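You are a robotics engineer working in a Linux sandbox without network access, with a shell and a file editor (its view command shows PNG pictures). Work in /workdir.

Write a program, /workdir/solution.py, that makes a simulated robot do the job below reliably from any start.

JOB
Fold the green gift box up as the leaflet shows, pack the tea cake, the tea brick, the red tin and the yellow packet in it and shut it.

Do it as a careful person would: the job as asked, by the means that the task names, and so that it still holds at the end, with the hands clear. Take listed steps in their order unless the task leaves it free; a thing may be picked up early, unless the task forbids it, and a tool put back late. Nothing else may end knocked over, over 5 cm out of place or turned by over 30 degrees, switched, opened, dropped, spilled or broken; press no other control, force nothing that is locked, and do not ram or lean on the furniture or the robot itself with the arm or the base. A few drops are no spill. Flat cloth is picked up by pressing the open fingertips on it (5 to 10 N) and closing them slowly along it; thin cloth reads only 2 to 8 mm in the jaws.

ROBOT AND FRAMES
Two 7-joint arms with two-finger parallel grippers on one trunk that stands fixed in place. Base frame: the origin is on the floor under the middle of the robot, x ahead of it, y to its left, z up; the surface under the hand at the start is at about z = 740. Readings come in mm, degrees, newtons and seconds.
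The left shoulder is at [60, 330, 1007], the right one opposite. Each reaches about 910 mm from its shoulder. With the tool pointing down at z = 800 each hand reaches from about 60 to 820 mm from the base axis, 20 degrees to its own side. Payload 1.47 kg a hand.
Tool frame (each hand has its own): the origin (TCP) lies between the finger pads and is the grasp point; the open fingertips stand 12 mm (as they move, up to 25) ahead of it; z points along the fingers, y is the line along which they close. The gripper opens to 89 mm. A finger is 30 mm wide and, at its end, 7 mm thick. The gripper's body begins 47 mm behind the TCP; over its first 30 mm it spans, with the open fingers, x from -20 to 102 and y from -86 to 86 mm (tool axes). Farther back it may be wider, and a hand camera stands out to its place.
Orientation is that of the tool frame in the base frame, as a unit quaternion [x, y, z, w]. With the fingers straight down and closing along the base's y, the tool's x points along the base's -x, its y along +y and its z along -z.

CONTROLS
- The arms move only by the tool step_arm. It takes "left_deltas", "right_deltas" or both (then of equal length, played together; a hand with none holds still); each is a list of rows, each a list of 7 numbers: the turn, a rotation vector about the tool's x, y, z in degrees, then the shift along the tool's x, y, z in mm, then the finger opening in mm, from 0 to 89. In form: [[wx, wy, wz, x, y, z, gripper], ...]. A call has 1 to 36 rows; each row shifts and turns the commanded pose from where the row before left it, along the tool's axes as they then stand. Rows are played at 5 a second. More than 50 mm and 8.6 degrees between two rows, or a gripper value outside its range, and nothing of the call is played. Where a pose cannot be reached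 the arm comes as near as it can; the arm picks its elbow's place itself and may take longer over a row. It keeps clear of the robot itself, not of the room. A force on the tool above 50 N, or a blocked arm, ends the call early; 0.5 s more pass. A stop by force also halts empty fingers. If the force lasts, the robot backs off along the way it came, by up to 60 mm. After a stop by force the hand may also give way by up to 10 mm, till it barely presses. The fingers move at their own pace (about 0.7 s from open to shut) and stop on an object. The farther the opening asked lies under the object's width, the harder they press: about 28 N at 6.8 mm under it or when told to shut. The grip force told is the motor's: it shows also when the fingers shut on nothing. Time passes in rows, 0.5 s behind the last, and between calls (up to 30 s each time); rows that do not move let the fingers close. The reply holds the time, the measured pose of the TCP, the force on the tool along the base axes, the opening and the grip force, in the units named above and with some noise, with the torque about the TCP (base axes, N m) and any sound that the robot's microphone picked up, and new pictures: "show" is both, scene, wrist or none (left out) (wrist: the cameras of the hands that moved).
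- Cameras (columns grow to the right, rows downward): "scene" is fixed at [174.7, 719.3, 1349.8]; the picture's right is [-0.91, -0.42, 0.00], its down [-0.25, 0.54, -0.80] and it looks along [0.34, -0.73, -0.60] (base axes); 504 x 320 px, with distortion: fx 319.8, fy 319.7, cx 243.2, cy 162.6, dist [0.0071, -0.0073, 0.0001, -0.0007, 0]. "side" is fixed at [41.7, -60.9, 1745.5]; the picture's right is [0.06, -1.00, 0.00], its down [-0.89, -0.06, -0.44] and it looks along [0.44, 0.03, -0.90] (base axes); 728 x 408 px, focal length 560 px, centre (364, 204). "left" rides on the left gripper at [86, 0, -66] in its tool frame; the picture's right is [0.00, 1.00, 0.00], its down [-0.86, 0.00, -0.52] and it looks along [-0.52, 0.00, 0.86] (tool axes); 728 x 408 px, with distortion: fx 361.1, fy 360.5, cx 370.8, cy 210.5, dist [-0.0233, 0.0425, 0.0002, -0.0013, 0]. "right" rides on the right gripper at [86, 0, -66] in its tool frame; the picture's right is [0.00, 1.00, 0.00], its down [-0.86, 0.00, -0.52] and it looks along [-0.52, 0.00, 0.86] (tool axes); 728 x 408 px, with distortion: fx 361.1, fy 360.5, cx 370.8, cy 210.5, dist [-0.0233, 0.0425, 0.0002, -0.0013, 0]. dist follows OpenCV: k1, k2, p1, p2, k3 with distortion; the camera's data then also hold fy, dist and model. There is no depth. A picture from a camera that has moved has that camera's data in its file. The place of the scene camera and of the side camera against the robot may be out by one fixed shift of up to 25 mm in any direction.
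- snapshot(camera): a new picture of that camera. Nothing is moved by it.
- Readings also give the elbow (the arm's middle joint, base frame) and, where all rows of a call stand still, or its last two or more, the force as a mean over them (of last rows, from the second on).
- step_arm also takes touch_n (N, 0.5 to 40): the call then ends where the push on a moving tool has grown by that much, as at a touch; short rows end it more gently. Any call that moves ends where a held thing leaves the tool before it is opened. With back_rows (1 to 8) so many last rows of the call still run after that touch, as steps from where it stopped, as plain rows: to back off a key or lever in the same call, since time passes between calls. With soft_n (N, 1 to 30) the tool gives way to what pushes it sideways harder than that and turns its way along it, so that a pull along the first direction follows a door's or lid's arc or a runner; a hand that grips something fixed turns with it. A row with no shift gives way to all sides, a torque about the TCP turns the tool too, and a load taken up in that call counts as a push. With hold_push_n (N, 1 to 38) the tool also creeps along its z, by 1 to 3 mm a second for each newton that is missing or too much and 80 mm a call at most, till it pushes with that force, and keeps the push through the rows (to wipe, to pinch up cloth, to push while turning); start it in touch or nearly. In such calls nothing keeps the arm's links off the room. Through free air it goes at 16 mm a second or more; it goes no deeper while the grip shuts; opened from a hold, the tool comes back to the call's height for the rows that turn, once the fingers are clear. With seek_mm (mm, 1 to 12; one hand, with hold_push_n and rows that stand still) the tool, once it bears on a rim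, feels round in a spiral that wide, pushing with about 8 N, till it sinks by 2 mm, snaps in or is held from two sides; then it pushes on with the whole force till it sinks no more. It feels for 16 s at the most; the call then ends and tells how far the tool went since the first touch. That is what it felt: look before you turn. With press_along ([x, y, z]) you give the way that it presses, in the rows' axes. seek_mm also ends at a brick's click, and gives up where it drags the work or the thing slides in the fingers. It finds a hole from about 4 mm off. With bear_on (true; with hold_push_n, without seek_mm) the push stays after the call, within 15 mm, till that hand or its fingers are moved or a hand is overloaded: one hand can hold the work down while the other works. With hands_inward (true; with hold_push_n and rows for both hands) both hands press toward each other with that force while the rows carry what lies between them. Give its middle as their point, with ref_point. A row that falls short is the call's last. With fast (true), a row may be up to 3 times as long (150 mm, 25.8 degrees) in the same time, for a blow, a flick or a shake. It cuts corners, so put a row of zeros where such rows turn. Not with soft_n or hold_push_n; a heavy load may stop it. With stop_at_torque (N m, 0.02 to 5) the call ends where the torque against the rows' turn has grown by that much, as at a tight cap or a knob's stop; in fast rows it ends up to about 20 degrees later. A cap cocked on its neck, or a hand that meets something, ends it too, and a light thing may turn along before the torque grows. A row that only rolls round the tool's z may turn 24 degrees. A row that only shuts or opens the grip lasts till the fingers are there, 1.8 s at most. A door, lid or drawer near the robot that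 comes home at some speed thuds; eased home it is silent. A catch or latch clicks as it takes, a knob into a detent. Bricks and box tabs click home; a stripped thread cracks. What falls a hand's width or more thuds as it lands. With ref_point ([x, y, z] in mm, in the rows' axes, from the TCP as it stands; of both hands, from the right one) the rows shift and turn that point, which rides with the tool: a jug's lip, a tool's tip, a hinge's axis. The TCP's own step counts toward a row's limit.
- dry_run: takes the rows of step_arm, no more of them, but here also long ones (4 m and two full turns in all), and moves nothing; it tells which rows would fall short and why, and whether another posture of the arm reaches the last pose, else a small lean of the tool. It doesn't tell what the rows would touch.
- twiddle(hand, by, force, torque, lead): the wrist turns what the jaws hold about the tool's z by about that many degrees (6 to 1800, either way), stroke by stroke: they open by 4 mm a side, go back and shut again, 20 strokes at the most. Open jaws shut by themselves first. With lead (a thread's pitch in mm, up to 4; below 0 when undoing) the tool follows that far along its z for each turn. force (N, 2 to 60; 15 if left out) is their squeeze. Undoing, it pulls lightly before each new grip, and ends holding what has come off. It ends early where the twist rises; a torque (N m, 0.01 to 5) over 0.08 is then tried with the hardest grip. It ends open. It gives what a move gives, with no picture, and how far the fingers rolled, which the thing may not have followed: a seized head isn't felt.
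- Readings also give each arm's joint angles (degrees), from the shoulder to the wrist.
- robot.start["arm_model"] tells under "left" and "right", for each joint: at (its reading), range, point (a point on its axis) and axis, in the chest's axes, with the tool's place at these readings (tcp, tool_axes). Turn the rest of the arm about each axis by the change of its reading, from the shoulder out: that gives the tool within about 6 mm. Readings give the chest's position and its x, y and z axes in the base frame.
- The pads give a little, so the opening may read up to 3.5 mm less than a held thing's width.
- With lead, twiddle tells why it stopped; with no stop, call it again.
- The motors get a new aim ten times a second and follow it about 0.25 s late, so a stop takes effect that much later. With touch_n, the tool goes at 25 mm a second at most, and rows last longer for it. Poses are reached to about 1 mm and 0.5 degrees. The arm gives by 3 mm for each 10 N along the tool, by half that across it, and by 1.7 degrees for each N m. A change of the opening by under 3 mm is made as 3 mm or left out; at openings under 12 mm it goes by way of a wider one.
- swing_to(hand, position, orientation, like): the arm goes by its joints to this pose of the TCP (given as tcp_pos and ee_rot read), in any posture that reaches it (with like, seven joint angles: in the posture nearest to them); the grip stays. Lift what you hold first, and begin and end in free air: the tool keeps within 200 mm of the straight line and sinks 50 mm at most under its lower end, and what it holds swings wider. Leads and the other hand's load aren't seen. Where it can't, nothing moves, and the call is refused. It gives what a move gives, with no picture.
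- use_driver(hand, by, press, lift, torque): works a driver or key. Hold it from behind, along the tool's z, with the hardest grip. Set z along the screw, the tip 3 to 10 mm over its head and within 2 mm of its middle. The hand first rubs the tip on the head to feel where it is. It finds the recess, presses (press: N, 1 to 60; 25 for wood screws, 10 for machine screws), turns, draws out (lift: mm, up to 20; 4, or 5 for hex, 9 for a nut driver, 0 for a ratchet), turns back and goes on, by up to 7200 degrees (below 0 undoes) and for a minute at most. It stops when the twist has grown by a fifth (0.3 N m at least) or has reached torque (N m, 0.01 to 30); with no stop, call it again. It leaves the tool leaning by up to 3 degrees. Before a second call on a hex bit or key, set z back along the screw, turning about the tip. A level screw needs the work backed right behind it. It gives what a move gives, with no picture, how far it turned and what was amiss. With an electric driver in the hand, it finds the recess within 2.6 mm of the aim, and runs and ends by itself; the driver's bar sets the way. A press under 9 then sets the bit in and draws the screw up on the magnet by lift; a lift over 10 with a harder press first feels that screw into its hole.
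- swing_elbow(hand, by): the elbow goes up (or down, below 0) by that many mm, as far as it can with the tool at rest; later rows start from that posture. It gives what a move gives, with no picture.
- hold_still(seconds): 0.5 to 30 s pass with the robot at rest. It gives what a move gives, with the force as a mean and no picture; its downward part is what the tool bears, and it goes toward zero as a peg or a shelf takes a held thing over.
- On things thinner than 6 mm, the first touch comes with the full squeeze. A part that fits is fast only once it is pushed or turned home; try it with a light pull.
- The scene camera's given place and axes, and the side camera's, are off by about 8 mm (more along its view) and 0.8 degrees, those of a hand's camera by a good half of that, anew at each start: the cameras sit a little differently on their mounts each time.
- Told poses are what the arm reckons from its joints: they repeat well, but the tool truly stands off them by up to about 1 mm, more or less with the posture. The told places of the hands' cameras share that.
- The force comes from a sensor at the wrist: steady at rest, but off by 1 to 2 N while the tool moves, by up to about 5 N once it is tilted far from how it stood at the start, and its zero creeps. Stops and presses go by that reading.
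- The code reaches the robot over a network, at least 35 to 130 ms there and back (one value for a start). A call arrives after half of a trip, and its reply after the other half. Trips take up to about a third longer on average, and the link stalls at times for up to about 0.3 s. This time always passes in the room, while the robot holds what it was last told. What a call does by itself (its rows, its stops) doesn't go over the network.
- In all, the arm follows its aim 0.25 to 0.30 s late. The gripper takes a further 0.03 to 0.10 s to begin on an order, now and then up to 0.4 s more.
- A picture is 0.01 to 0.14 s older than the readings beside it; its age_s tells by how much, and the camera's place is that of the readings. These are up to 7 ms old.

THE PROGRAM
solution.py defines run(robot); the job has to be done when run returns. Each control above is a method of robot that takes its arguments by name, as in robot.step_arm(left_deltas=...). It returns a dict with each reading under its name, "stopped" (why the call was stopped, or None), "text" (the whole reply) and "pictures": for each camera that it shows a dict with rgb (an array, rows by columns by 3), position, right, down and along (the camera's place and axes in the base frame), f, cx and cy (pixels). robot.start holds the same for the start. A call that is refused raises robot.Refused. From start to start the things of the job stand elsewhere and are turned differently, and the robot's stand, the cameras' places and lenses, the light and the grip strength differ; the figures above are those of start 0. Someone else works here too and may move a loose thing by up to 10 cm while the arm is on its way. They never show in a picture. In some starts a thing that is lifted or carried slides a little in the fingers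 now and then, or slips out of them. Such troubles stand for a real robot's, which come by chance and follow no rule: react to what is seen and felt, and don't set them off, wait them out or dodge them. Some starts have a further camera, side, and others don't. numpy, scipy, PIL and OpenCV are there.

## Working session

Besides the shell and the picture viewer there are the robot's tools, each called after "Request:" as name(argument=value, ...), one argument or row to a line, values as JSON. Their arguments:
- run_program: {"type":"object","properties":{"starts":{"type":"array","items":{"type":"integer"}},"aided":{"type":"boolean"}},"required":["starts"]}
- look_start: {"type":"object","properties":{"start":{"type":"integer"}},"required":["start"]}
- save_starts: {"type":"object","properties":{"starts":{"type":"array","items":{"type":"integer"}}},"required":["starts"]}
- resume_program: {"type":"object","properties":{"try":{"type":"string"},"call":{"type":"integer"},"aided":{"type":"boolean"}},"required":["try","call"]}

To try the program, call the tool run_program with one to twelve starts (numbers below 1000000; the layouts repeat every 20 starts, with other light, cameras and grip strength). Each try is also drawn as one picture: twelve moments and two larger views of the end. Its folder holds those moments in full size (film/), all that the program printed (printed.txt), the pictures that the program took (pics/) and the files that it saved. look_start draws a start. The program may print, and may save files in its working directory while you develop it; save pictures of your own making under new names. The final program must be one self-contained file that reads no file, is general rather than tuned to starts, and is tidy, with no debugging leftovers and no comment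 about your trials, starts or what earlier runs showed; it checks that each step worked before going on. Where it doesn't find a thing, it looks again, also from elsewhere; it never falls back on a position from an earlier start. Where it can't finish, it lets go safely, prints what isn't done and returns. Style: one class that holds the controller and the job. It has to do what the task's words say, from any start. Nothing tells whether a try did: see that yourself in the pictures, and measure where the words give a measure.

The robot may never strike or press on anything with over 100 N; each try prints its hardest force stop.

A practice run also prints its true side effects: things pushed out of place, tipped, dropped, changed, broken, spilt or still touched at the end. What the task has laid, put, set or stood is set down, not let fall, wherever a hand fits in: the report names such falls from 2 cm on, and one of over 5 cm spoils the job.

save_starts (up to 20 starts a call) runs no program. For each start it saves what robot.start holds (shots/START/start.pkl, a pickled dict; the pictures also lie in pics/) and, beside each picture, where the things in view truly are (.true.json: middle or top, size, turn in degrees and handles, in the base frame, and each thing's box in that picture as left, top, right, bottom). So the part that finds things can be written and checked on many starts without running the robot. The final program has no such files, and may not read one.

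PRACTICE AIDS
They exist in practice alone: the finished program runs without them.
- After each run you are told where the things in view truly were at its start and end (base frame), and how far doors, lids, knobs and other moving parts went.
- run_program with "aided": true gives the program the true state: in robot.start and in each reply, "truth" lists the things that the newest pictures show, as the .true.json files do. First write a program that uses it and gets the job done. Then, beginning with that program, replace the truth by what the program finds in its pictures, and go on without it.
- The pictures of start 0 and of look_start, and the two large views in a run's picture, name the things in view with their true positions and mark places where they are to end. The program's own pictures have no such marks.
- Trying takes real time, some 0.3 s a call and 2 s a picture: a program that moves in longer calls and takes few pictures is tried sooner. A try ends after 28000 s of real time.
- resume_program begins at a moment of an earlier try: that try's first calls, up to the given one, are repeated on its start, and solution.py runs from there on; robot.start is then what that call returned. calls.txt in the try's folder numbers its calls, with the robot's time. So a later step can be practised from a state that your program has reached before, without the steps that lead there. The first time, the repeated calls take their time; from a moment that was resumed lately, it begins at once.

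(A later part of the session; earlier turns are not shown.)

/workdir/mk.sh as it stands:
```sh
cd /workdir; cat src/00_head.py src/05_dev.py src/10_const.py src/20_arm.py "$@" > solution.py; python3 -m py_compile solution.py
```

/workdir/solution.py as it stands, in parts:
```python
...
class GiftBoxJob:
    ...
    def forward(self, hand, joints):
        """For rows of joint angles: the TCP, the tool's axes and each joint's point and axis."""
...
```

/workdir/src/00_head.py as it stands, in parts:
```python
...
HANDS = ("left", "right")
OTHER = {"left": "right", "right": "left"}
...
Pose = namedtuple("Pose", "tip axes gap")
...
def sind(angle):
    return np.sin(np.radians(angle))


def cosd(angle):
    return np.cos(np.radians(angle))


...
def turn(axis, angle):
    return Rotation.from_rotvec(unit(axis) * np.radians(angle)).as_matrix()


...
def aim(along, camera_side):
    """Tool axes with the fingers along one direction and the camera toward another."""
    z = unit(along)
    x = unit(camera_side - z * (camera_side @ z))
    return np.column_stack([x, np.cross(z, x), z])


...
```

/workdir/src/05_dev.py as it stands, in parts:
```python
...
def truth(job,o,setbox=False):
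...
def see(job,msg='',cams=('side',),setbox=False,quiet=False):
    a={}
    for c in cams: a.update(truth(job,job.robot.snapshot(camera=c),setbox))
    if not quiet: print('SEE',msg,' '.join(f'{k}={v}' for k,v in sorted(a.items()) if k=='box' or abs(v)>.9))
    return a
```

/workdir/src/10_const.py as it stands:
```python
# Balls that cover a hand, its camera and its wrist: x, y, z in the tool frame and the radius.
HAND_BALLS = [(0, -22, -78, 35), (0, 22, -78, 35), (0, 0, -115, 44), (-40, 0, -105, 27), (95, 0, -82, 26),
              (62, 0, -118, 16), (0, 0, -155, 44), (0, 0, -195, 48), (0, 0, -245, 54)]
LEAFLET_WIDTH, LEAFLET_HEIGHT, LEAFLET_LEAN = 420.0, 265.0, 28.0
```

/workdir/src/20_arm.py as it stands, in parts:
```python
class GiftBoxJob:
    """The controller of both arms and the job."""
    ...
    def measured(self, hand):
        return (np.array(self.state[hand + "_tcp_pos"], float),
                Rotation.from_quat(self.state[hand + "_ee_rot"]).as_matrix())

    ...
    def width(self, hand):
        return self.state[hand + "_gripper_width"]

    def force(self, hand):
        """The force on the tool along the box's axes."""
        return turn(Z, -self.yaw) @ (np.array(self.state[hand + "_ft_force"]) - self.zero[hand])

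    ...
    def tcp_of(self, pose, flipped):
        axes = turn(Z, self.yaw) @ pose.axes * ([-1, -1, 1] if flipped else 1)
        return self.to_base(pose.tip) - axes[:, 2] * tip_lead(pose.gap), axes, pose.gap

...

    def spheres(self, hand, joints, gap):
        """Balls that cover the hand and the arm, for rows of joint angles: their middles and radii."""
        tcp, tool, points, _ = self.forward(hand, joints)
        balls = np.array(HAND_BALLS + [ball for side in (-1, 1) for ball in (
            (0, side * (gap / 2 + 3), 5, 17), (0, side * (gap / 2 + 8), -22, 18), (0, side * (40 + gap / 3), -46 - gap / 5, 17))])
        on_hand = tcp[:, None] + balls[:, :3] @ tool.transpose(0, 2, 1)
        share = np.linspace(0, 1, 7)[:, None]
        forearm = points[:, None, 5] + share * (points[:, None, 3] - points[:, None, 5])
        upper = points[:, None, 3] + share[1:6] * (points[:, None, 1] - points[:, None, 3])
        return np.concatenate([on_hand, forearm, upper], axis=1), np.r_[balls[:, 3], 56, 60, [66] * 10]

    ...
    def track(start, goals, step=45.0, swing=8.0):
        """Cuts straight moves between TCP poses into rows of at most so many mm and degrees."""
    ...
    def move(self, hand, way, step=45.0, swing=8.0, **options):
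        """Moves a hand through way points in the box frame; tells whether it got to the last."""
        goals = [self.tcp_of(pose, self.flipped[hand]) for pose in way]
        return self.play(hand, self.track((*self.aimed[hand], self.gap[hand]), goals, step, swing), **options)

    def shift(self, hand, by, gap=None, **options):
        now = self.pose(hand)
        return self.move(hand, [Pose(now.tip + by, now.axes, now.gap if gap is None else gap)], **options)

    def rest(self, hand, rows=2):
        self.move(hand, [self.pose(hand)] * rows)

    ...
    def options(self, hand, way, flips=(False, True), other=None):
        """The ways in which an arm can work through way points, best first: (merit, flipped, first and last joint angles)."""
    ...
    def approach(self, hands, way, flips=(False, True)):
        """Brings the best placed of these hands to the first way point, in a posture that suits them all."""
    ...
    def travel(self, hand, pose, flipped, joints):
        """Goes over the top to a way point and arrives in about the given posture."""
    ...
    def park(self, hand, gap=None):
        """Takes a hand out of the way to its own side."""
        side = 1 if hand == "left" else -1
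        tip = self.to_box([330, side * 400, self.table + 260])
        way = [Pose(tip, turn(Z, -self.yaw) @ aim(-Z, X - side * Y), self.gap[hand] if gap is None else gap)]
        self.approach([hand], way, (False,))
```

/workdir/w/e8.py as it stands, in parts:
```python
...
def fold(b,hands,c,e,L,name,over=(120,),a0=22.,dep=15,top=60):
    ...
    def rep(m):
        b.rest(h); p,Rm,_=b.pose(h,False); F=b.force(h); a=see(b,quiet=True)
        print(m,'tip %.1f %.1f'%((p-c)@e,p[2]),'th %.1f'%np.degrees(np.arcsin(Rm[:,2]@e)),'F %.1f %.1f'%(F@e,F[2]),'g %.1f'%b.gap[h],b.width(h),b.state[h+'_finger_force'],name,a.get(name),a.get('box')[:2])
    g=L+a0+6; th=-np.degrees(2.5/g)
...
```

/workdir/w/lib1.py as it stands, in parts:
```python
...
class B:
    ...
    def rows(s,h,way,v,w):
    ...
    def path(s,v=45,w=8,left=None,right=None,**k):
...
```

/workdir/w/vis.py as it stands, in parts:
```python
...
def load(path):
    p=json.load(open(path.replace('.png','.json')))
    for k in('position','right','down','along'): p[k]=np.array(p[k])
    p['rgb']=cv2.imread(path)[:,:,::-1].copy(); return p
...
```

Request:
run_program(
  starts=[0],
  aided=true,
)

```text
start 0: the program ran to its end; ended at 34 s after 31 calls; force stops 1, the hardest at 50 N; side effects: none; picture: runs/016_start0/film.png
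truly, at the start (base frame, mm): green gift box middle [443.0, 84.0, 741.0], turned -177.0 degrees; tea cake middle [552.0, 333.0, 750.0], turned -88.0 degrees; green gift box inside top [444.0, 83.0, 743.0], turned -177.0 degrees; tea brick middle [517.0, -395.0, 749.0], turned 95.0 degrees; red tin middle [378.0, 382.0, 750.0], turned 154.0 degrees; yellow packet middle [354.0, -461.0, 750.0], turned 141.0 degrees; green gift box front wall middle [438.0, 189.0, 741.0], turned to -0.0 degrees (shut 90.0, open 0.0); green gift box wall top middle [437.0, 216.0, 741.0], turned to -0.0 degrees (shut 90.0, open 0.0); green gift box inner wall middle [436.0, 243.0, 741.0], turned to 0.0 degrees (shut 90.0, open 0.0); green gift box right front ear middle [328.0, 186.0, 741.0], turned to -0.0 degrees (shut 90.0, open 0.0); green gift box lid middle [453.0, -121.0, 741.0], turned to 0.0 degrees (shut 90.0, open 0.0); green gift box lid flap middle [458.0, -216.0, 741.0], turned to 0.0 degrees (shut 90.0, open 0.0); green gift box left front ear middle [548.0, 197.0, 741.0], turned to -0.0 degrees (shut 90.0, open 0.0); green gift box right lid wing middle [354.0, -129.0, 741.0], turned to 0.0 degrees (shut 90.0, open 0.0); green gift box right side middle [333.0, 79.0, 741.0], turned to 0.0 degrees (shut 90.0, open 0.0); green gift box left lid wing middle [554.0, -119.0, 741.0], turned to 0.0 degrees (shut 90.0, open 0.0)
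truly, at the end (base frame, mm): green gift box middle [462.0, 85.0, 741.0], turned -178.0 degrees; tea cake middle [552.0, 333.0, 750.0], turned -88.0 degrees; green gift box inside top [462.0, 83.0, 743.0], turned -178.0 degrees; tea brick middle [517.0, -395.0, 749.0], turned 95.0 degrees; red tin middle [378.0, 382.0, 750.0], turned 154.0 degrees; yellow packet middle [354.0, -461.0, 750.0], turned 141.0 degrees; green gift box right side middle [352.0, 81.0, 742.0], turned to 0.1 degrees (shut 90.0, open 0.0); green gift box right back ear middle [355.0, -24.0, 742.0], turned to 0.3 degrees (shut 90.0, open 0.0); green gift box right front ear middle [348.0, 188.0, 742.0], turned to 0.1 degrees (shut 90.0, open 0.0); green gift box back wall middle [465.0, -20.0, 742.0], turned to 0.0 degrees (shut 90.0, open 0.0); green gift box front wall middle [458.0, 190.0, 742.0], turned to 0.1 degrees (shut 90.0, open 0.0); green gift box wall top middle [457.0, 217.0, 742.0], turned to 0.0 degrees (shut 90.0, open 0.0); green gift box inner wall middle [456.0, 243.0, 742.0], turned to -0.0 degrees (shut 90.0, open 0.0); green gift box right lid wing middle [369.0, -127.0, 742.0], turned to 0.0 degrees (shut 90.0, open 0.0); green gift box left side middle [572.0, 88.0, 742.0], turned to 0.0 degrees (shut 90.0, open 0.0); green gift box lid middle [468.0, -120.0, 742.0], turned to -0.0 degrees (shut 90.0, open 0.0)
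truly, parts that move: green gift box front wall turns from 90 (shut) to 0 (open) degrees: -0 at the start, -0 to 0.2 on the way, 0.1 at the end; green gift box wall top turns from 90 (shut) to 0 (open) degrees: -0 at the start, -0 to -0 on the way, 0 at the end; green gift box inner wall turns from 90 (shut) to 0 (open) degrees: 0 at the start, 0 to 0 on the way, -0 at the end; green gift box right front ear turns from 90 (shut) to 0 (open) degrees: -0 at the start, -0 to 0.1 on the way, 0.1 at the end; green gift box lid turns from 90 (shut) to 0 (open) degrees: 0 at the start, 0 to 0 on the way, -0 at the end; green gift box lid flap turns from 90 (shut) to 0 (open) degrees: 0 at the start, 0 to 0 on the way, 0 at the end; green gift box left front ear turns from 90 (shut) to 0 (open) degrees: -0 at the start, -0 to -0 on the way, -0 at the end; green gift box right lid wing turns from 90 (shut) to 0 (open) degrees: 0 at the start, 0 to 0 on the way, 0 at the end
approach left merit 28 False [-15. -40.   0. 144.   0.  76. -60.]
approach right merit 29 False [116.  19. -64. 119.  20.  53. -51.]
  swing right merit 7 [ 91.  11. -36. 119.   6.  51. -42.]
down tip 15.1 0.6 th -1.5 F 2.6 17.2 g 75.5 77.6 7.4 RS 0.0 (444.0, 84.0)
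closed tip 14.0 0.8 th -1.9 F 7.1 18.9 g 62.5 65.6 12.5 RS 0.0 (443.0, 86.0)
CUT right [] stopped in row 2 (right hand): the force on the tool passed its limit at 50 N (the readings are from after the stop); the commanded pose is now the measured one
8 tip 11.8 2.1 th -1.9 F 0.5 3.2 g 62.5 61.2 0.1 RS 0.7 (448.0, 86.0)
CUT right [] stopped in row 1 (right hand): the held thing left the tool; the commanded pose is now the measured one
16 tip 11.9 -3.6 th 9.7 F 0.6 3.2 g 59.5 60.8 0.0 RS 0.0 (452.0, 86.0)
30 tip 8.5 -0.3 th 18.6 F 0.8 3.5 g 56.4 56.8 0.0 RS 0.1 (453.0, 85.0)
45 tip 6.7 4.1 th 28.8 F 0.4 3.8 g 53.4 54.4 0.1 RS 0.1 (453.0, 85.0)
60 tip 3.1 7.5 th 39.2 F 1.4 3.2 g 47.3 48.8 0.0 RS 0.1 (454.0, 85.0)
rel tip 13.0 59.9 th -0.2 F -0.2 0.2 g 74.5 74.8 0.1 RS 0.1 (462.0, 85.0)
```

```bash
cd /workdir && cat > w/e9.py <<'EOF'
    def init_more(self): self.headroom=150

    def pair(self, way, spots, flips=(False, True)):
        best = []
        for holder in HANDS:
            worker = OTHER[holder]
            away = (np.array([-15., -40, 0, 144, 0, 76, -60]), 0)
            for spot in spots:
                for merit, flipped, joints, last in self.options(holder, [spot], other=away)[:2]:
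                    for option in self.options(worker, way, flips, other=(last, spot.gap))[:1]:
                        best.append((min(merit, option[0]) + merit / 10, holder, spot, flipped, joints, option))
        return max(best, key=lambda entry: entry[0])

    def press(self, hand, force):
        now = self.pose(hand)
        self.move(hand, [Pose(now.tip * [1, 1, 0] + 2.5 * Z, now.axes, now.gap)], step=6)
        self.state = self.robot.step_arm(**{hand + "_deltas": [[0, 0, 0, 0, 0, 0, self.gap[hand]]] * 6}, hold_push_n=force, bear_on=True)
        self.aimed[hand] = self.measured(hand)

def fold(b,c,e,L,name,spot,over=(120,),top=50,pre=7):
    c=np.array(c,float); e=np.array(e,float); cam=np.cross(e,Z)
    def R(th): return aim(-cosd(th)*Z+sind(th)*e,cam)
    def ep(th): return cosd(th)*e+sind(th)*Z
    def rep(m):
        b.rest(h); p,Rm,_=b.pose(h,False); F=b.force(h); a=see(b,quiet=True); p=p+ep(th)*b.width(h)/2
        print(m,'tip %.1f %.1f'%((p-c)@e,p[2]),'th %.1f'%np.degrees(np.arcsin(Rm[:,2]@e)),'F %.1f %.1f'%(F@e,F[2]),'g',b.width(h),b.state[h+'_finger_force'],'H',b.force(OTHER[h]),name,b.ang.get(name),a.get('box')[:2])
    g=30; th=-10
    def pose(x,z): return Pose(c+x*e+z*Z-ep(th)*g/2,R(th),g)
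    def arc(al,pre): return pose((L-pre)*cosd(al)+.5*sind(al),1.5+(L-pre)*sind(al)-.6*cosd(al))
    t=time.time()
    merit,holder,sp,fl,jj,opt=b.pair([pose(L+6,30),pose(L+6,0),arc(top,pre)],[Pose(np.array(spot)+20*Z,aim(-Z,d),0) for d in (X,Y)])
    h=OTHER[holder]; print('pair',holder,merit,opt[0],time.time()-t)
    b.travel(holder,sp,fl,jj); b.press(holder,35)
    b.travel(h,pose(L+6,20),opt[1],opt[2])
    b.move(h,[pose(L+6,4)]); b.move(h,[pose(L+6,.9)]); rep('down')
    b.move(h,[pose(L-pre,.9)],step=4); rep('in')
    for als in((4,8),(12,16),(20,25,30),(35,40,45,50)):
        b.move(h,[arc(al,pre) for al in als]); rep(als[-1])
    b.move(h,[arc(al,pre*(al-25)/25-3) for al in (45,35,25)]+[pose(L+8,20),pose(L+8,60)]); rep('rel')
    b.shift(holder,60*Z); b.park(holder)
    see(b,setbox=True,quiet=True); al=b.ang[name]
    if al<10: return
    def P(x,z,th,g): return Pose(c+x*e+z*Z,R(th),g)
    g=L*cosd(al)+16; th=0
    b.move(h,[P(g/2-8,50,0,g),P(g/2-8,9,0,g)])
    way=[]; d=L*sind(al)-9
    for a in np.linspace(al,90,7):
        g=max(d/np.tan(np.radians(a))+3/sind(a),0) if a<89 else 0
        way.append(P(L*cosd(a)+1.5-g/2,L*sind(a)-d,0,g))
    b.move(h,way+[way[-1]]*2); rep('pinch')
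    r=L-d-1.5
    for o in over:
        b.move(h,[P(r*cosd(a),1.5+r*sind(a),a-90,0) for a in np.linspace(90,o,5)],swing=5); rep(o)
        back=o-28
        b.move(h,[P(r*cosd(a),1.5+r*sind(a),a-90,0) for a in np.linspace(o,back,5)],swing=5); rep(back)
        b.move(h,[P(r*cosd(back),1.5+r*sind(back),back-90,25)]*3); rep('open')
        b.move(h,[P(0,1.5+r,0,25),P(0,1.5+r,0,0),P(0,1.5+r,0,0)][:1 if o==over[-1] else 3])
    b.move(h,[P(0,120,0,25)])
def run(robot):
    b=GiftBoxJob(robot); truth(b,robot.start,True)
    b.park('left'); b.park('right')
    fold(b,[86.5,0,0],X,47.5,'RS',[-15,0,0],(100,120,135))
EOF
sh mk.sh w/e9.py
```

```text
(no output)
```

Request:
run_program(
  starts=[0],
  aided=true,
)

```text
start 0: the program ran to its end; ended at 54 s after 40 calls; force stops 0; side effects: none; picture: runs/017_start0/film.png
truly, at the start (base frame, mm): green gift box middle [443.0, 84.0, 741.0], turned -177.0 degrees; tea cake middle [552.0, 333.0, 750.0], turned -88.0 degrees; green gift box inside top [444.0, 83.0, 743.0], turned -177.0 degrees; tea brick middle [517.0, -395.0, 749.0], turned 95.0 degrees; red tin middle [378.0, 382.0, 750.0], turned 154.0 degrees; yellow packet middle [354.0, -461.0, 750.0], turned 141.0 degrees; green gift box front wall middle [438.0, 189.0, 741.0], turned to -0.0 degrees (shut 90.0, open 0.0); green gift box wall top middle [437.0, 216.0, 741.0], turned to -0.0 degrees (shut 90.0, open 0.0); green gift box inner wall middle [436.0, 243.0, 741.0], turned to 0.0 degrees (shut 90.0, open 0.0); green gift box right front ear middle [328.0, 186.0, 741.0], turned to -0.0 degrees (shut 90.0, open 0.0); green gift box lid middle [453.0, -121.0, 741.0], turned to 0.0 degrees (shut 90.0, open 0.0); green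 gift box lid flap middle [458.0, -216.0, 741.0], turned to 0.0 degrees (shut 90.0, open 0.0); green gift box left front ear middle [548.0, 197.0, 741.0], turned to -0.0 degrees (shut 90.0, open 0.0); green gift box right lid wing middle [354.0, -129.0, 741.0], turned to 0.0 degrees (shut 90.0, open 0.0); green gift box right side middle [333.0, 79.0, 741.0], turned to 0.0 degrees (shut 90.0, open 0.0); green gift box left lid wing middle [554.0, -119.0, 741.0], turned to 0.0 degrees (shut 90.0, open 0.0)
truly, at the end (base frame, mm): green gift box middle [447.0, 88.0, 741.0], turned -177.0 degrees; tea cake middle [552.0, 333.0, 750.0], turned -88.0 degrees; green gift box inside top [447.0, 86.0, 743.0], turned -177.0 degrees; tea brick middle [517.0, -395.0, 749.0], turned 95.0 degrees; red tin middle [378.0, 382.0, 750.0], turned 154.0 degrees; yellow packet middle [354.0, -461.0, 750.0], turned 141.0 degrees; green gift box right side middle [337.0, 82.0, 742.0], turned to 0.6 degrees (shut 90.0, open 0.0); green gift box right back ear middle [342.0, -22.0, 742.0], turned to 0.1 degrees (shut 90.0, open 0.0); green gift box right front ear middle [332.0, 190.0, 742.0], turned to -0.0 degrees (shut 90.0, open 0.0); green gift box back wall middle [452.0, -17.0, 742.0], turned to 0.0 degrees (shut 90.0, open 0.0); green gift box front wall middle [442.0, 193.0, 742.0], turned to 0.0 degrees (shut 90.0, open 0.0); green gift box wall top middle [441.0, 220.0, 742.0], turned to -0.0 degrees (shut 90.0, open 0.0); green gift box right lid wing middle [357.0, -125.0, 742.0], turned to -0.0 degrees (shut 90.0, open 0.0); green gift box inner wall middle [439.0, 246.0, 742.0], turned to -0.0 degrees (shut 90.0, open 0.0); green gift box lid middle [457.0, -117.0, 742.0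], turned to -0.0 degrees (shut 90.0, open 0.0); green gift box left side middle [557.0, 93.0, 742.0], turned to 0.1 degrees (shut 90.0, open 0.0)
truly, parts that move: green gift box front wall turns from 90 (shut) to 0 (open) degrees: -0 at the start, -0 to -0 on the way, 0 at the end; green gift box wall top turns from 90 (shut) to 0 (open) degrees: -0 at the start, -0 to -0 on the way, -0 at the end; green gift box inner wall turns from 90 (shut) to 0 (open) degrees: 0 at the start, 0 to 0 on the way, -0 at the end; green gift box right front ear turns from 90 (shut) to 0 (open) degrees: -0 at the start, -0 to -0 on the way, -0 at the end; green gift box lid turns from 90 (shut) to 0 (open) degrees: 0 at the start, 0 to 0 on the way, -0 at the end; green gift box lid flap turns from 90 (shut) to 0 (open) degrees: 0 at the start, 0 to 0 on the way, 0 at the end; green gift box left front ear turns from 90 (shut) to 0 (open) degrees: -0 at the start, -0 to -0 on the way, 0 at the end; green gift box right lid wing turns from 90 (shut) to 0 (open) degrees: 0 at the start, 0 to 0 on the way, -0 at the end
approach left merit 28 False [-15. -40.   0. 144.   0.  76. -60.]
approach right merit 28 False [-15. -40.  -0. 144.  -0.  76. -60.]
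  swing right merit 6 [ 27. -48. -30. 143. -22.  82. -36.]
pair right 0.29014132820961525 -2.6032453789514376 0.40730810165405273
  swing right merit 6 [ 20.  27.  32.  98. -16.  59. -36.]
CUT left ['left hand out of reach, approached as far as the arm can: row 8 (row 8: the arm would meet the other arm; short by 11.0 mm and 1.0 degrees)'] None
  swing left merit -3 [ 25. -24.  23. 153.   2.  42. -41.]
down tip 54.0 1.2 th -9.8 F -0.5 -0.1 g 29.6 0.1 H [ 9.  8. 35.] RS 0.1 (446.0, 87.0)
in tip 43.0 1.2 th -9.5 F 3.7 4.5 g 30.4 1.5 H [ 8.2  7.6 34.6] RS 0.0 (446.0, 87.0)
8 tip 42.3 5.1 th -9.6 F 2.3 -1.5 g 30.4 1.3 H [ 7.5  6.8 34.1] RS 4.7 (447.0, 87.0)
16 tip 39.8 11.6 th -9.8 F -0.1 -0.2 g 29.6 0.1 H [ 7.2  6.6 33.8] RS 0.6 (447.0, 88.0)
30 tip 35.6 21.0 th -9.8 F -0.2 -0.3 g 29.6 0.0 H [ 7.1  6.5 33.8] RS 0.6 (447.0, 88.0)
50 tip 26.7 31.8 th -9.8 F 0.0 -0.1 g 29.6 0.1 H [ 6.8  6.4 33.7] RS 0.6 (447.0, 88.0)
rel tip 55.8 59.8 th -9.8 F -0.1 -0.1 g 29.6 0.1 H [ 8.1  7.9 35.9] RS 0.6 (447.0, 88.0)
approach right merit 29 False [-15. -40.  -0. 142.  -0.  78. -60.]
  swing right merit 7 [ 16. -44. -22. 141. -15.  81. -43.]
```

```bash
cd /workdir && cat > w/e10.py <<'EOF'
    def init_more(self): self.headroom=150
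def run(robot):
    b=GiftBoxJob(robot); data=[]
    b.park('left'); b.park('right')
    def rec(h,tag):
        b.state=robot.step_arm(**{h+'_deltas':[[0,0,0,0,0,0,b.gap[h]]]*3})
        s=b.state
        data.append(dict(h=h,tag=tag,aim=b.aimed[h],meas=b.measured(h),q=b.joints(h),F=np.array(s[h+'_ft_force']),T=np.array(s[h+'_torque']),chain=b.chain[h]))
    def go(h,tip,R):
        goal=b.tcp_of(Pose(np.array(tip,float),R,0),b.flipped[h])
        tcp,axes=b.aimed[h]; rows=[]
        for t,a,g in b.track((tcp,axes,0),[goal],4):
            rows.append([*map(float,Rotation.from_matrix(axes.T@a).as_rotvec(degrees=True)),*map(float,axes.T@(t-tcp)),0.]); tcp,axes=t,a
        b.state=robot.step_arm(**{h+'_deltas':rows}); b.aimed[h]=(tcp,axes)
        if b.state['stopped']: print(b.state['stopped']); b.aimed[h]=b.measured(h)
    for h,p,al,cam in (('right',(430,-320,0),-Z,Y),('right',(660,-260,0),-Z,-X),('right',(290,-180,0),-Z+.4*Y,-X),('right',(630,-130,0),-Z+.4*X,-Y),('left',(650,250,0),-Z,-X),('left',(450,330,0),-Z-.3*Y,X)):
        R=aim(al,cam); p=np.array(p,float)
        b.approach([h],[Pose(p+12*Z,R,0)]); rec(h,'free')
        for d in ((0,0,-3),(0,0,-7),(0,0,-10),(3,0,-10),(-3,0,-10),(-3,3,-10),(0,-3,-10),(0,0,-5)):
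            go(h,p+d,R); rec(h,'load')
        go(h,p+12*Z,R); rec(h,'free2')
        if h=='right' and p[0]==630: b.park(h)
    pickle.dump(data,open('comp.pkl','wb'))
EOF
sh mk.sh w/e10.py
```

```text
(no output)
```

Request:
run_program(
  starts=[0],
  aided=true,
)

```text
start 0: the program ran to its end; ended at 187 s after 136 calls; force stops 1, the hardest at 52 N; side effects: none; picture: runs/018_start0/film.png
truly, at the start (base frame, mm): green gift box middle [443.0, 84.0, 741.0], turned -177.0 degrees; tea cake middle [552.0, 333.0, 750.0], turned -88.0 degrees; green gift box inside top [444.0, 83.0, 743.0], turned -177.0 degrees; tea brick middle [517.0, -395.0, 749.0], turned 95.0 degrees; red tin middle [378.0, 382.0, 750.0], turned 154.0 degrees; yellow packet middle [354.0, -461.0, 750.0], turned 141.0 degrees; green gift box front wall middle [438.0, 189.0, 741.0], turned to -0.0 degrees (shut 90.0, open 0.0); green gift box wall top middle [437.0, 216.0, 741.0], turned to -0.0 degrees (shut 90.0, open 0.0); green gift box inner wall middle [436.0, 243.0, 741.0], turned to 0.0 degrees (shut 90.0, open 0.0); green gift box right front ear middle [328.0, 186.0, 741.0], turned to -0.0 degrees (shut 90.0, open 0.0); green gift box lid middle [453.0, -121.0, 741.0], turned to 0.0 degrees (shut 90.0, open 0.0); green gift box lid flap middle [458.0, -216.0, 741.0], turned to 0.0 degrees (shut 90.0, open 0.0); green gift box left front ear middle [548.0, 197.0, 741.0], turned to -0.0 degrees (shut 90.0, open 0.0); green gift box right lid wing middle [354.0, -129.0, 741.0], turned to 0.0 degrees (shut 90.0, open 0.0); green gift box right side middle [333.0, 79.0, 741.0], turned to 0.0 degrees (shut 90.0, open 0.0); green gift box left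 lid wing middle [554.0, -119.0, 741.0], turned to 0.0 degrees (shut 90.0, open 0.0)
truly, at the end (base frame, mm): green gift box middle [443.0, 84.0, 741.0], turned -177.0 degrees; tea cake middle [552.0, 333.0, 750.0], turned -88.0 degrees; green gift box inside top [444.0, 83.0, 743.0], turned -177.0 degrees; tea brick middle [517.0, -395.0, 749.0], turned 95.0 degrees; red tin middle [378.0, 382.0, 750.0], turned 154.0 degrees; yellow packet middle [354.0, -461.0, 750.0], turned 141.0 degrees; green gift box inner wall middle [436.0, 243.0, 741.0], turned to 0.0 degrees (shut 90.0, open 0.0); green gift box wall top middle [437.0, 216.0, 741.0], turned to -0.0 degrees (shut 90.0, open 0.0); green gift box front wall middle [438.0, 189.0, 741.0], turned to -0.0 degrees (shut 90.0, open 0.0); green gift box left front ear middle [548.0, 197.0, 741.0], turned to -0.0 degrees (shut 90.0, open 0.0); green gift box right front ear middle [328.0, 186.0, 741.0], turned to -0.0 degrees (shut 90.0, open 0.0); green gift box left side middle [554.0, 90.0, 741.0], turned to 0.0 degrees (shut 90.0, open 0.0); green gift box right side middle [333.0, 79.0, 741.0], turned to 0.0 degrees (shut 90.0, open 0.0); green gift box back wall middle [449.0, -21.0, 741.0], turned to -0.0 degrees (shut 90.0, open 0.0); green gift box lid flap middle [458.0, -216.0, 741.0], turned to 0.0 degrees (shut 90.0, open 0.0); green gift box left back ear middle [558.0, -15.0, 741.0], turned to 0.0 degrees (shut 90.0, open 0.0)
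truly, parts that move: green gift box front wall turns from 90 (shut) to 0 (open) degrees: -0 at the start, -0 to -0 on the way, -0 at the end; green gift box wall top turns from 90 (shut) to 0 (open) degrees: -0 at the start, -0 to -0 on the way, -0 at the end; green gift box inner wall turns from 90 (shut) to 0 (open) degrees: 0 at the start, 0 to 0 on the way, 0 at the end; green gift box right front ear turns from 90 (shut) to 0 (open) degrees: -0 at the start, -0 to -0 on the way, -0 at the end; green gift box lid turns from 90 (shut) to 0 (open) degrees: 0 at the start, 0 to 0 on the way, 0 at the end; green gift box lid flap turns from 90 (shut) to 0 (open) degrees: 0 at the start, 0 to 0 on the way, 0 at the end; green gift box left front ear turns from 90 (shut) to 0 (open) degrees: -0 at the start, -0 to -0 on the way, -0 at the end; green gift box right lid wing turns from 90 (shut) to 0 (open) degrees: 0 at the start, 0 to 0 on the way, 0 at the end
approach left merit 28 False [-15. -40.   0. 144.   0.  76. -60.]
approach right merit 28 False [-15. -40.  -0. 144.  -0.  76. -60.]
  swing right merit 6 [ 27. -48. -30. 143. -22.  82. -36.]
approach right merit 30 False [  2. -13.  -0. 144.   0.  49. -88.]
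approach right merit 29 True [ 45.  42. -53.  88.  35.  68. -14.]
  swing right merit 5 [ 8. 30. -2. 89.  1. 61.  6.]
approach right merit 8 False [  71.  -73.  -61.  167.  -46.   61. -124.]
  swing right merit 7 [  53.  -53.  -41.  170.  -17.   47. -146.]
stopped in row 1 (right hand): the force on the tool passed its limit at 52 N (the readings are from after the stop); the commanded pose is now the measured one
approach right merit 28 True [ 23.  17.  -2. 116. -15.  28. -57.]
  swing right merit -4 [ 156.  -26. -131.  113.  -46.   37.  -37.]
approach right merit 29 False [-15. -40.  -0. 142.  -0.  78. -60.]
approach left merit 29 True [ 8. 28.  0. 92. -0. 60.  8.]
approach left merit 29 False [ -6.  -7.  -3. 139.  20.  53. -22.]
```

```bash
cd /workdir && cat > w/fitc.py <<'EOF'
import pickle,numpy as np,sys
sys.path.insert(0,'.')
import solution as S
from scipy.spatial.transform import Rotation as Ro
from scipy.optimize import nnls
np.set_printoptions(precision=2,suppress=True,linewidth=200)
D=pickle.load(open('runs/018_start0/comp.pkl','rb'))
class J(S.GiftBoxJob):
    def __init__(s): s.chain={}
j=J(); A=[];B=[];rows=[]
for i,d in enumerate(D):
    j.chain[d['h']]=d['chain']
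    e=np.r_[d['meas'][0]-d['aim'][0],Ro.from_matrix(d['meas'][1]@d['aim'][1].T).as_rotvec()]
    W=np.r_[d['F'],d['T']*1000]
    if d['tag']=='free': e0,W0=e,W; print('free',e[:3],np.degrees(e[3:]),W); continue
    at,tool,pts,ax=j.forward(d['h'],d['q'][None])
    Jm=np.vstack([np.cross(ax[0],at[0]-pts[0]).T,ax[0].T])
    tau=Jm.T@(W-W0)
    rows.append((i,d['tag'],e-e0,W-W0,Jm*tau))
sc=np.array([1,1,1,150,150,150.])
use=[r for r in rows if r[0]//10!=2]
A=np.vstack([r[4]*sc[:,None] for r in use]);B=np.concatenate([r[2]*sc for r in use])
c,res=nnls(A*1e-6,B); print(c,res/np.sqrt(len(B)))
for i,t,e,W,M in rows:
    p=M@c*1e-6
    print(i,t,'F',W[:3],'e',e[:3],np.degrees(e[3:]),'res',(e-p)[:3],np.degrees(e-p)[3:])
EOF
python3 w/fitc.py
```

```text
free [0.9 0.3 0.2] [ 0.16 -0.32  0.16] [ -0.1   0.1  -0.3   0.  -30.  -10. ]
free [ 0.  -0.3 -0.3] [-0.23 -0.34 -0.23] [ -0.3   0.3  -0.5 -50.  -40.  -10. ]
free [ 0.   -0.25 -0.08] [ 0.1  -0.07 -0.25] [ 0.1  0.3 -0.6  0.  10.   0. ]
free [ 0.75 -0.3   0.42] [-0.29 -0.06 -0.22] [  0.3   0.3   0.  -30.   50.  -20. ]
free [-0.1  0.4  0.1] [-0.   -0.34 -0.  ] [ -0.6   0.2   0.4 -30.  -90.   20. ]
free [-1.   0.1  0.9] [ 0.11 -0.11  0.02] [ -0.4  -0.4   0.3  50.  -30.   50. ]
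[ 1.61  2.16  1.14  0.   11.57  5.29 15.41] 1.3205061871729387
1 load F [-2.1  0.3  5.7] e [0.4 0.2 2.7] [-0.08  0.08 -0.16] res [-0.14  0.08  1.57] [-0.08  0.21 -0.17]
2 load F [-6.2  0.2 15.5] e [0.5 0.2 6.6] [-0.08  0.08 -0.16] res [-0.91  0.06  3.57] [-0.08  0.42 -0.18]
3 load F [-9.2  0.  23.1] e [0.5 0.2 9.6] [-0.16  0.16 -0.16] res [-1.62  0.1   5.08] [-0.16  0.66 -0.17]
4 load F [-13.9   0.   28.1] e [-2.4  0.2  9.6] [-0.16  0.49 -0.16] res [-3.67  0.07  4.9 ] [-0.16  0.8  -0.17]
5 load F [-4.4 -1.4 21.8] e [3.3 0.2 9.6] [-0.16 -0.32 -0.16] res [-0.84  0.65  3.96] [-0.16  0.65 -0.13]
6 load F [-4.2 -6.  21.9] e [ 3.3 -2.7  9.6] [-0.16 -0.32 -0.16] res [-0.95 -0.44  3.9 ] [-0.09  0.66 -0.08]
7 load F [-10.    4.5  25.2] e [0.6 3.2 9.6] [-0.    0.16 -0.08] res [-1.78  1.29  4.6 ] [-0.07  0.74 -0.15]
8 load F [-5.1  0.1 13. ] e [0.6 0.2 4.6] [-0.08  0.08 -0.16] res [-0.56  0.12  2.07] [-0.08  0.36 -0.17]
9 free2 F [ 0.3 -0.2  0. ] e [-0.2  0.3 -0.2] [ 0.08  0.08 -0.08] res [-0.22  0.37 -0.21] [ 0.08  0.09 -0.08]
11 load F [-3.1 -0.3  7.2] e [ 0.2 -0.4  3.5] [ 0.11  0.11 -0.  ] res [-0.57 -0.35  0.18] [ 0.02  0.28 -0.03]
12 load F [-5.5 -1.  12.7] e [ 0.3 -0.4  7.4] [-0.    0.23 -0.11] res [-1.23  0.32  1.43] [-0.1   0.54 -0.19]
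13 load F [-8.5 -1.  18.1] e [ 0.3 -0.4 10.4] [-0.    0.23 -0.11] res [-1.66  0.02  2.04] [-0.19  0.63 -0.24]
14 load F [-11.6  -0.5  20.3] e [-0.5 -0.4 10.2] [ 0.11  0.34 -0.23] res [-1.88 -0.88  1.32] [-0.14  0.63 -0.43]
15 load F [ 0.9 -0.8 15.4] e [ 5.1 -0.4 10.4] [ 0.   -0.46 -0.11] res [-0.37  0.96  0.21] [-0.25  0.76  0.05]
16 load F [ 1.1 -2.9 15.1] e [ 5.1 -3.3 10.4] [-0.11 -0.46 -0.23] res [-0.59  0.75  0.35] [-0.08  0.75 -0.08]
17 load F [-4.4  2.2 17.7] e [ 2.4  2.5 10.3] [ 0.34 -0.   -0.  ] res [-0.96 -0.6   0.66] [-0.28  0.81  0.01]
18 load F [-0.4  0.1  9.4] e [ 2.3 -0.4  5.3] [ 0.11 -0.23 -0.11] res [-0.48 -0.41 -0.53] [-0.09  0.4  -0.07]
19 free2 F [ 0.5 -0.2 -0.1] e [ 0.  -0.1 -0.3] [-0. -0. -0.] res [-0.07  0.12 -0.31] [0.01 0.01 0.02]
21 load F [-3.6 -5.7 19.1] e [-0.1  0.5  4.6] [ 0.11 -0.02  0.11] res [-1.32 -1.67  2.54] [-0.49  0.13  0.35]
22 load F [-6.2 -9.4 35.1] e [-0.1  0.5  8.5] [ 0.25 -0.02  0.11] res [-2.53 -3.94  4.39] [-0.95  0.31  0.55]
23 load F [ -7.6 -11.8  47.3] e [-0.1  0.4 11.4] [ 0.25 -0.02  0.11] res [-3.6  -5.93  5.56] [-1.45  0.51  0.67]
24 load F [0.7 0.6 2.3] e [0.   0.15 0.18] [-0.1  -0.04  0.22] res [-0.44 -0.76 -0.58] [-0.32  0.05  0.26]
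25 load F [-1.3 -7.1 44.9] e [ 3.   0.5 11.4] [ 0.47 -0.13  0.09] res [-1.65 -7.63  4.01] [-1.65  0.76  0.56]
26 load F [ -3.  -13.4  47.7] e [ 3.  -2.3 11.4] [ 0.11 -0.13  0.09] res [-1.07 -8.34  5.43] [-1.57  0.62  0.55]
27 load F [-5.7 -2.7 44.7] e [ 0.1  3.4 11.3] [ 0.83 -0.02  0.11] res [-4.36 -6.16  3.27] [-1.54  0.74  0.71]
28 load F [-4.2 -3.7 27.3] e [0.1 0.6 6.5] [0.25 0.09 0.13] res [-2.26 -4.4   2.25] [-1.01  0.49  0.45]
29 free2 F [ 0.  -0.3  0.3] e [ 0.5 -0.2 -0.3] [-0.11  0.2   0.16] res [ 0.46 -0.21 -0.33] [-0.12  0.21  0.17]
31 load F [-3.5 -2.6  7.3] e [ 0.4 -0.3  4.2] [ 0.08 -0.08  0.02] res [-1.74  0.15 -0.16] [-0.1   0.33  0.13]
32 load F [-7.3 -3.1 13.2] e [ 0.6 -0.2  8.1] [ 0.08 -0.24  0.02] res [-2.59 -1.12  0.41] [-0.26  0.47  0.05]
33 load F [-8.7 -3.8 17.6] e [ 0.5 -0.2 11.1] [ 0.16 -0.32  0.03] res [-4.07 -1.54  0.36] [-0.36  0.7   0.1 ]
34 load F [-10.2  -3.4  17.7] e [-0.2  0.5 10.8] [ 0.24 -0.24  0.05] res [-4.19 -1.54  0.5 ] [-0.22  0.71 -0.02]
35 load F [ 0.5 -1.9 13.1] e [ 5.5  0.5 10.7] [ 0.24 -0.91  0.05] res [-0.2  -0.55 -0.57] [-0.45  0.34  0.11]
36 load F [-0.2 -4.4 13.8] e [ 5.5 -2.4 10.7] [ 0.19 -0.99 -0.13] res [-0.61 -1.   -0.26] [-0.38  0.18  0.16]
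37 load F [-3.4  0.6 14.1] e [ 2.6  3.5 10.7] [ 0.41 -0.73 -0.  ] res [-1.8  -0.85 -0.38] [-0.37  0.47 -0.14]
38 load F [-0.6 -0.4  8.4] e [2.7 0.5 5.8] [ 0.25 -0.57 -0.03] res [-0.53 -1.17 -1.25] [-0.21  0.21 -0.06]
39 free2 F [-0.4 -0.2  0. ] e [ 0.  -0.2 -0.9] [-0.08  0.08 -0.02] res [ 0.05 -0.16 -0.82] [-0.05  0.07 -0.05]
41 load F [-2.9  0.7  6.2] e [0.8 0.4 3.6] [-0.11 -0.46  0.11] res [-0.89  0.25 -0.52] [-0.1  -0.06  0.12]
42 load F [-6.2  1.3 11.7] e [0.9 0.4 7.6] [-0.11 -0.46  0.11] res [-1.43  0.15  0.62] [-0.09  0.08  0.11]
43 load F [-9.3  1.8 16.8] e [ 1.   0.4 10.5] [-0.11 -0.46  0.11] res [-1.9   0.13  0.92] [-0.09  0.21  0.12]
44 load F [-10.4   1.2  18.8] e [ 0.6  0.  10.3] [-0.11  0.   -0.  ] res [-2.16  0.63 -0.25] [-0.03  0.66  0.06]
45 load F [ 5.4 -0.1 10.6] e [ 6.4  0.  10.5] [-0.11 -0.69  0.  ] res [-0.22  0.18 -0.12] [0.02 0.86 0.05]
46 load F [ 5.  -2.1 11.6] e [ 6.3 -2.9 10.5] [-0.23 -0.69  0.  ] res [-0.32 -0.3  -0.8 ] [0.09 0.91 0.04]
47 load F [-3.3  3.3 15.9] e [ 3.6  2.9 10.4] [ 0.11 -0.11  0.11] res [-1.26  0.19 -0.45] [-0.    0.96  0.1 ]
48 load F [2.  0.4 7.2] e [3.6 0.  5.4] [ 0.   -0.11  0.11] res [-0.06 -0.31 -0.96] [0.04 0.73 0.12]
49 free2 F [ 0.5 -0.3 -0.6] e [-0.4  0.1 -0.2] [0.   0.23 0.  ] res [-0.21  0.32  0.21] [-0.01  0.19  0.06]
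51 load F [-2.7  0.   9.6] e [ 0.8  -0.43  3.52] [ 0.03  0.11 -0.02] res [-0.46 -0.28  1.03] [ 0.08  0.4  -0.07]
52 load F [-8.1 -0.4 20.8] e [ 0.9  -0.43  7.42] [ 0.03  0.23 -0.03] res [-0.89  0.5   2.65] [ 0.2   0.64 -0.03]
53 load F [-11.3  -0.8  28.2] e [ 0.9  -0.33 10.32] [ 0.03  0.21 -0.15] res [-1.42  1.1   3.89] [ 0.28  0.75 -0.13]
54 load F [-15.3  -0.2  30.7] e [-2.   -0.33 10.32] [-0.1   0.32 -0.16] res [-3.52  1.25  4.02] [ 0.21  0.7  -0.01]
55 load F [-4.5 -2.4 25. ] e [ 3.8  -0.33 10.32] [ 0.03 -0.13 -0.1 ] res [-0.    1.18  3.37] [ 0.19  0.72 -0.23]
56 load F [-3.9 -6.2 25. ] e [ 3.8  -3.33 10.32] [-0.1  -0.15 -0.21] res [0.35 0.45 3.37] [ 0.29  0.56 -0.43]
57 load F [-9.7  3.3 27.3] e [ 0.9   2.47 10.32] [ 0.37 -0.03 -0.23] res [-2.31  1.18  3.73] [ 0.34  0.76 -0.24]
58 load F [-6.3 -0.1 16.1] e [ 1.   -0.43  5.42] [ 0.15  0.08 -0.24] res [-0.39  0.17  1.75] [ 0.27  0.4  -0.26]
59 free2 F [ 0.  -0.2 -0.4] e [ 0.8  -0.53 -0.48] [ 0.26  0.1  -0.13] res [ 0.94 -0.39 -0.33] [ 0.27  0.07 -0.1 ]
```

```bash
cd /workdir && cat >> w/fitc.py <<'EOF'
print('=====')
rows=[]
for i,d in enumerate(D):
    j.chain[d['h']]=d['chain']
    e=d['meas'][0]-d['aim'][0]; W=d['F']
    if d['tag']=='free': e0,W0=e,W; continue
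    if i==24: continue
    at,tool,pts,ax=j.forward(d['h'],d['q'][None])
    Jm=np.cross(ax[0],at[0]-pts[0]).T
    F=W-W0
    rows.append((i,e-e0,F,np.c_[Jm*(Jm.T@F)*1e-6,F,tool[0][:,2]*(tool[0][:,2]@F)]))
A=np.vstack([r[3] for r in rows]);B=np.concatenate([r[1] for r in rows])
for cols in ([0,1,2,3,4,5,6,7,8],[0,1,2,3,7],[0,1,2,3,5],[0,1,2,3,5,7]):
    c,res=nnls(A[:,cols],B); print(cols,c,res/np.sqrt(len(B)))
for i,e,F,M in rows:
    if i%10 in(2,3,5,7): print(i,F,e,e-M[:,cols]@c)
EOF
python3 w/fitc.py | sed -n '/=====/,$p'
```

```text
=====
[0, 1, 2, 3, 4, 5, 6, 7, 8] [      1.25       1.23       0.86       0.87       9.84       0.93 1099941.47       0.21       0.  ] 0.5091526949728205
[0, 1, 2, 3, 7] [0.99 1.17 1.16 0.98 0.21] 0.5552757340841521
[0, 1, 2, 3, 5] [2.61 2.19 1.08 0.   3.46] 2.1378974125557924
[0, 1, 2, 3, 5, 7] [1.25 1.22 0.99 0.86 0.86 0.21] 0.523857262547845
2 [-6.2  0.2 15.5] [0.5 0.2 6.6] [ 0.06 -0.    1.18]
3 [-9.2  0.  23.1] [0.5 0.2 9.6] [-0.16  0.06  1.54]
5 [-4.4 -1.4 21.8] [3.3 0.2 9.6] [0.2  0.82 0.87]
7 [-10.    4.5  25.2] [0.6 3.2 9.6] [-0.14  0.64  0.77]
12 [-5.5 -1.  12.7] [ 0.3 -0.4  7.4] [-0.73  0.07  0.35]
13 [-8.5 -1.  18.1] [ 0.3 -0.4 10.4] [-0.86 -0.19  0.54]
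15 [ 0.9 -0.8 15.4] [ 5.1 -0.4 10.4] [ 0.44  0.01 -0.27]
17 [-4.4  2.2 17.7] [ 2.4  2.5 10.3] [-0.41 -0.42 -0.57]
22 [-6.2 -9.4 35.1] [-0.1  0.5  8.5] [-0.09  1.05 -0.46]
23 [ -7.6 -11.8  47.3] [-0.1  0.4 11.4] [-0.37  0.85 -0.79]
25 [-1.3 -7.1 44.9] [ 3.   0.5 11.4] [ 0.15 -0.17 -0.85]
27 [-5.7 -2.7 44.7] [ 0.1  3.4 11.3] [ 0.06  0.33 -0.98]
32 [-7.3 -3.1 13.2] [ 0.6 -0.2  8.1] [-0.28 -0.03  0.5 ]
33 [-8.7 -3.8 17.6] [ 0.5 -0.2 11.1] [-1.18 -0.14  0.59]
35 [ 0.5 -1.9 13.1] [ 5.5  0.5 10.7] [0.63 0.69 0.43]
37 [-3.4  0.6 14.1] [ 2.6  3.5 10.7] [-0.11  0.4   0.54]
42 [-6.2  1.3 11.7] [0.9 0.4 7.6] [0.07 0.02 0.73]
43 [-9.3  1.8 16.8] [ 1.   0.4 10.5] [ 0.03 -0.04  0.81]
45 [ 5.4 -0.1 10.6] [ 6.4  0.  10.5] [0.15 0.18 0.51]
47 [-3.3  3.3 15.9] [ 3.6  2.9 10.4] [-0.24  0.45 -0.63]
52 [-8.1 -0.4 20.8] [ 0.9  -0.43  7.42] [ 0.23 -0.34 -0.16]
53 [-11.3  -0.8  28.2] [ 0.9  -0.33 10.32] [ 0.17 -0.04  0.1 ]
55 [-4.5 -2.4 25. ] [ 3.8  -0.33 10.32] [ 0.23  0.66 -0.03]
57 [-9.7  3.3 27.3] [ 0.9   2.47 10.32] [-0.71  0.24 -0.  ]
```

```bash
cd /workdir && python3 - <<'EOF'
s=open('src/20_arm.py').read()
s=s.replace('''    def spheres(self, hand, joints, gap):''','''    def give(self, hand, force):
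        """How far beyond a thing the hand has to aim to push it with this force (box frame)."""
        tcp, _, points, hinges = self.forward(hand, self.joints(hand)[None])
        levers = np.cross(hinges[0, :4], tcp[0] - points[0, :4]) @ turn(Z, self.yaw)
        return (0.21 * np.eye(3) + 1.08e-6 * levers.T @ levers) @ force

    def spheres(self, hand, joints, gap):''')
open('src/20_arm.py','w').write(s)
s=open('w/e9.py').read()
s=s.replace('''        self.move(hand, [Pose(now.tip * [1, 1, 0] + 2.5 * Z, now.axes, now.gap)], step=6)
        self.state = self.robot.step_arm(**{hand + "_deltas": [[0, 0, 0, 0, 0, 0, self.gap[hand]]] * 6}, hold_push_n=force, bear_on=True)
        self.aimed[hand] = self.measured(hand)
''','''        spot = now.tip * [1, 1, 0] + 3 * Z
        self.move(hand, [Pose(spot + 3 * Z, now.axes, now.gap)] * 2 + [Pose(spot + self.give(hand, -force * Z), now.axes, now.gap)], step=4)
''')
s=s.replace('''    def arc(al,pre): return pose((L-pre)*cosd(al)+.5*sind(al),1.5+(L-pre)*sind(al)-.6*cosd(al))''','''    def arc(al,S=0,T=0):
        r=cosd(al)*e+sind(al)*Z; n=cosd(al)*Z-sind(al)*e; F=T*n-S*r
        off=b.give(h,F)+.1*(F@e)*e if S else 0
        return Pose(c+1.5*Z+L*r-.7*n+off-ep(th)*g/2,R(th),g)''')
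s=s.replace("arc(top,pre)]","arc(top)]")
s=s.replace('''b.move(h,[pose(L+6,4)]); b.move(h,[pose(L+6,.9)]); rep('down')
    b.move(h,[pose(L-pre,.9)],step=4); rep('in')''','''b.move(h,[pose(L+6,4)]); b.move(h,[pose(L+6,.2)]); rep('down')
    b.move(h,[pose(L,.2),arc(0,pre,-2)],step=4); rep('in')''')
s=s.replace("b.move(h,[arc(al,pre) for al in als])","b.move(h,[arc(al,pre,min(al*.4,4.5)) for al in als])")
s=s.replace("[arc(al,pre*(al-25)/25-3) for al in (45,35,25)]","[arc(45,pre/2),arc(35,pre/4),arc(28)]")
s=s.replace("pre=7","pre=14")
s=s.replace("b.park('left'); b.park('right')","b.park('left')").replace("for holder in HANDS:","for holder in HANDS[:1]:")
open('w/e9.py','w').write(s)
EOF
sh mk.sh w/e9.py
```

```text
(no output)
```

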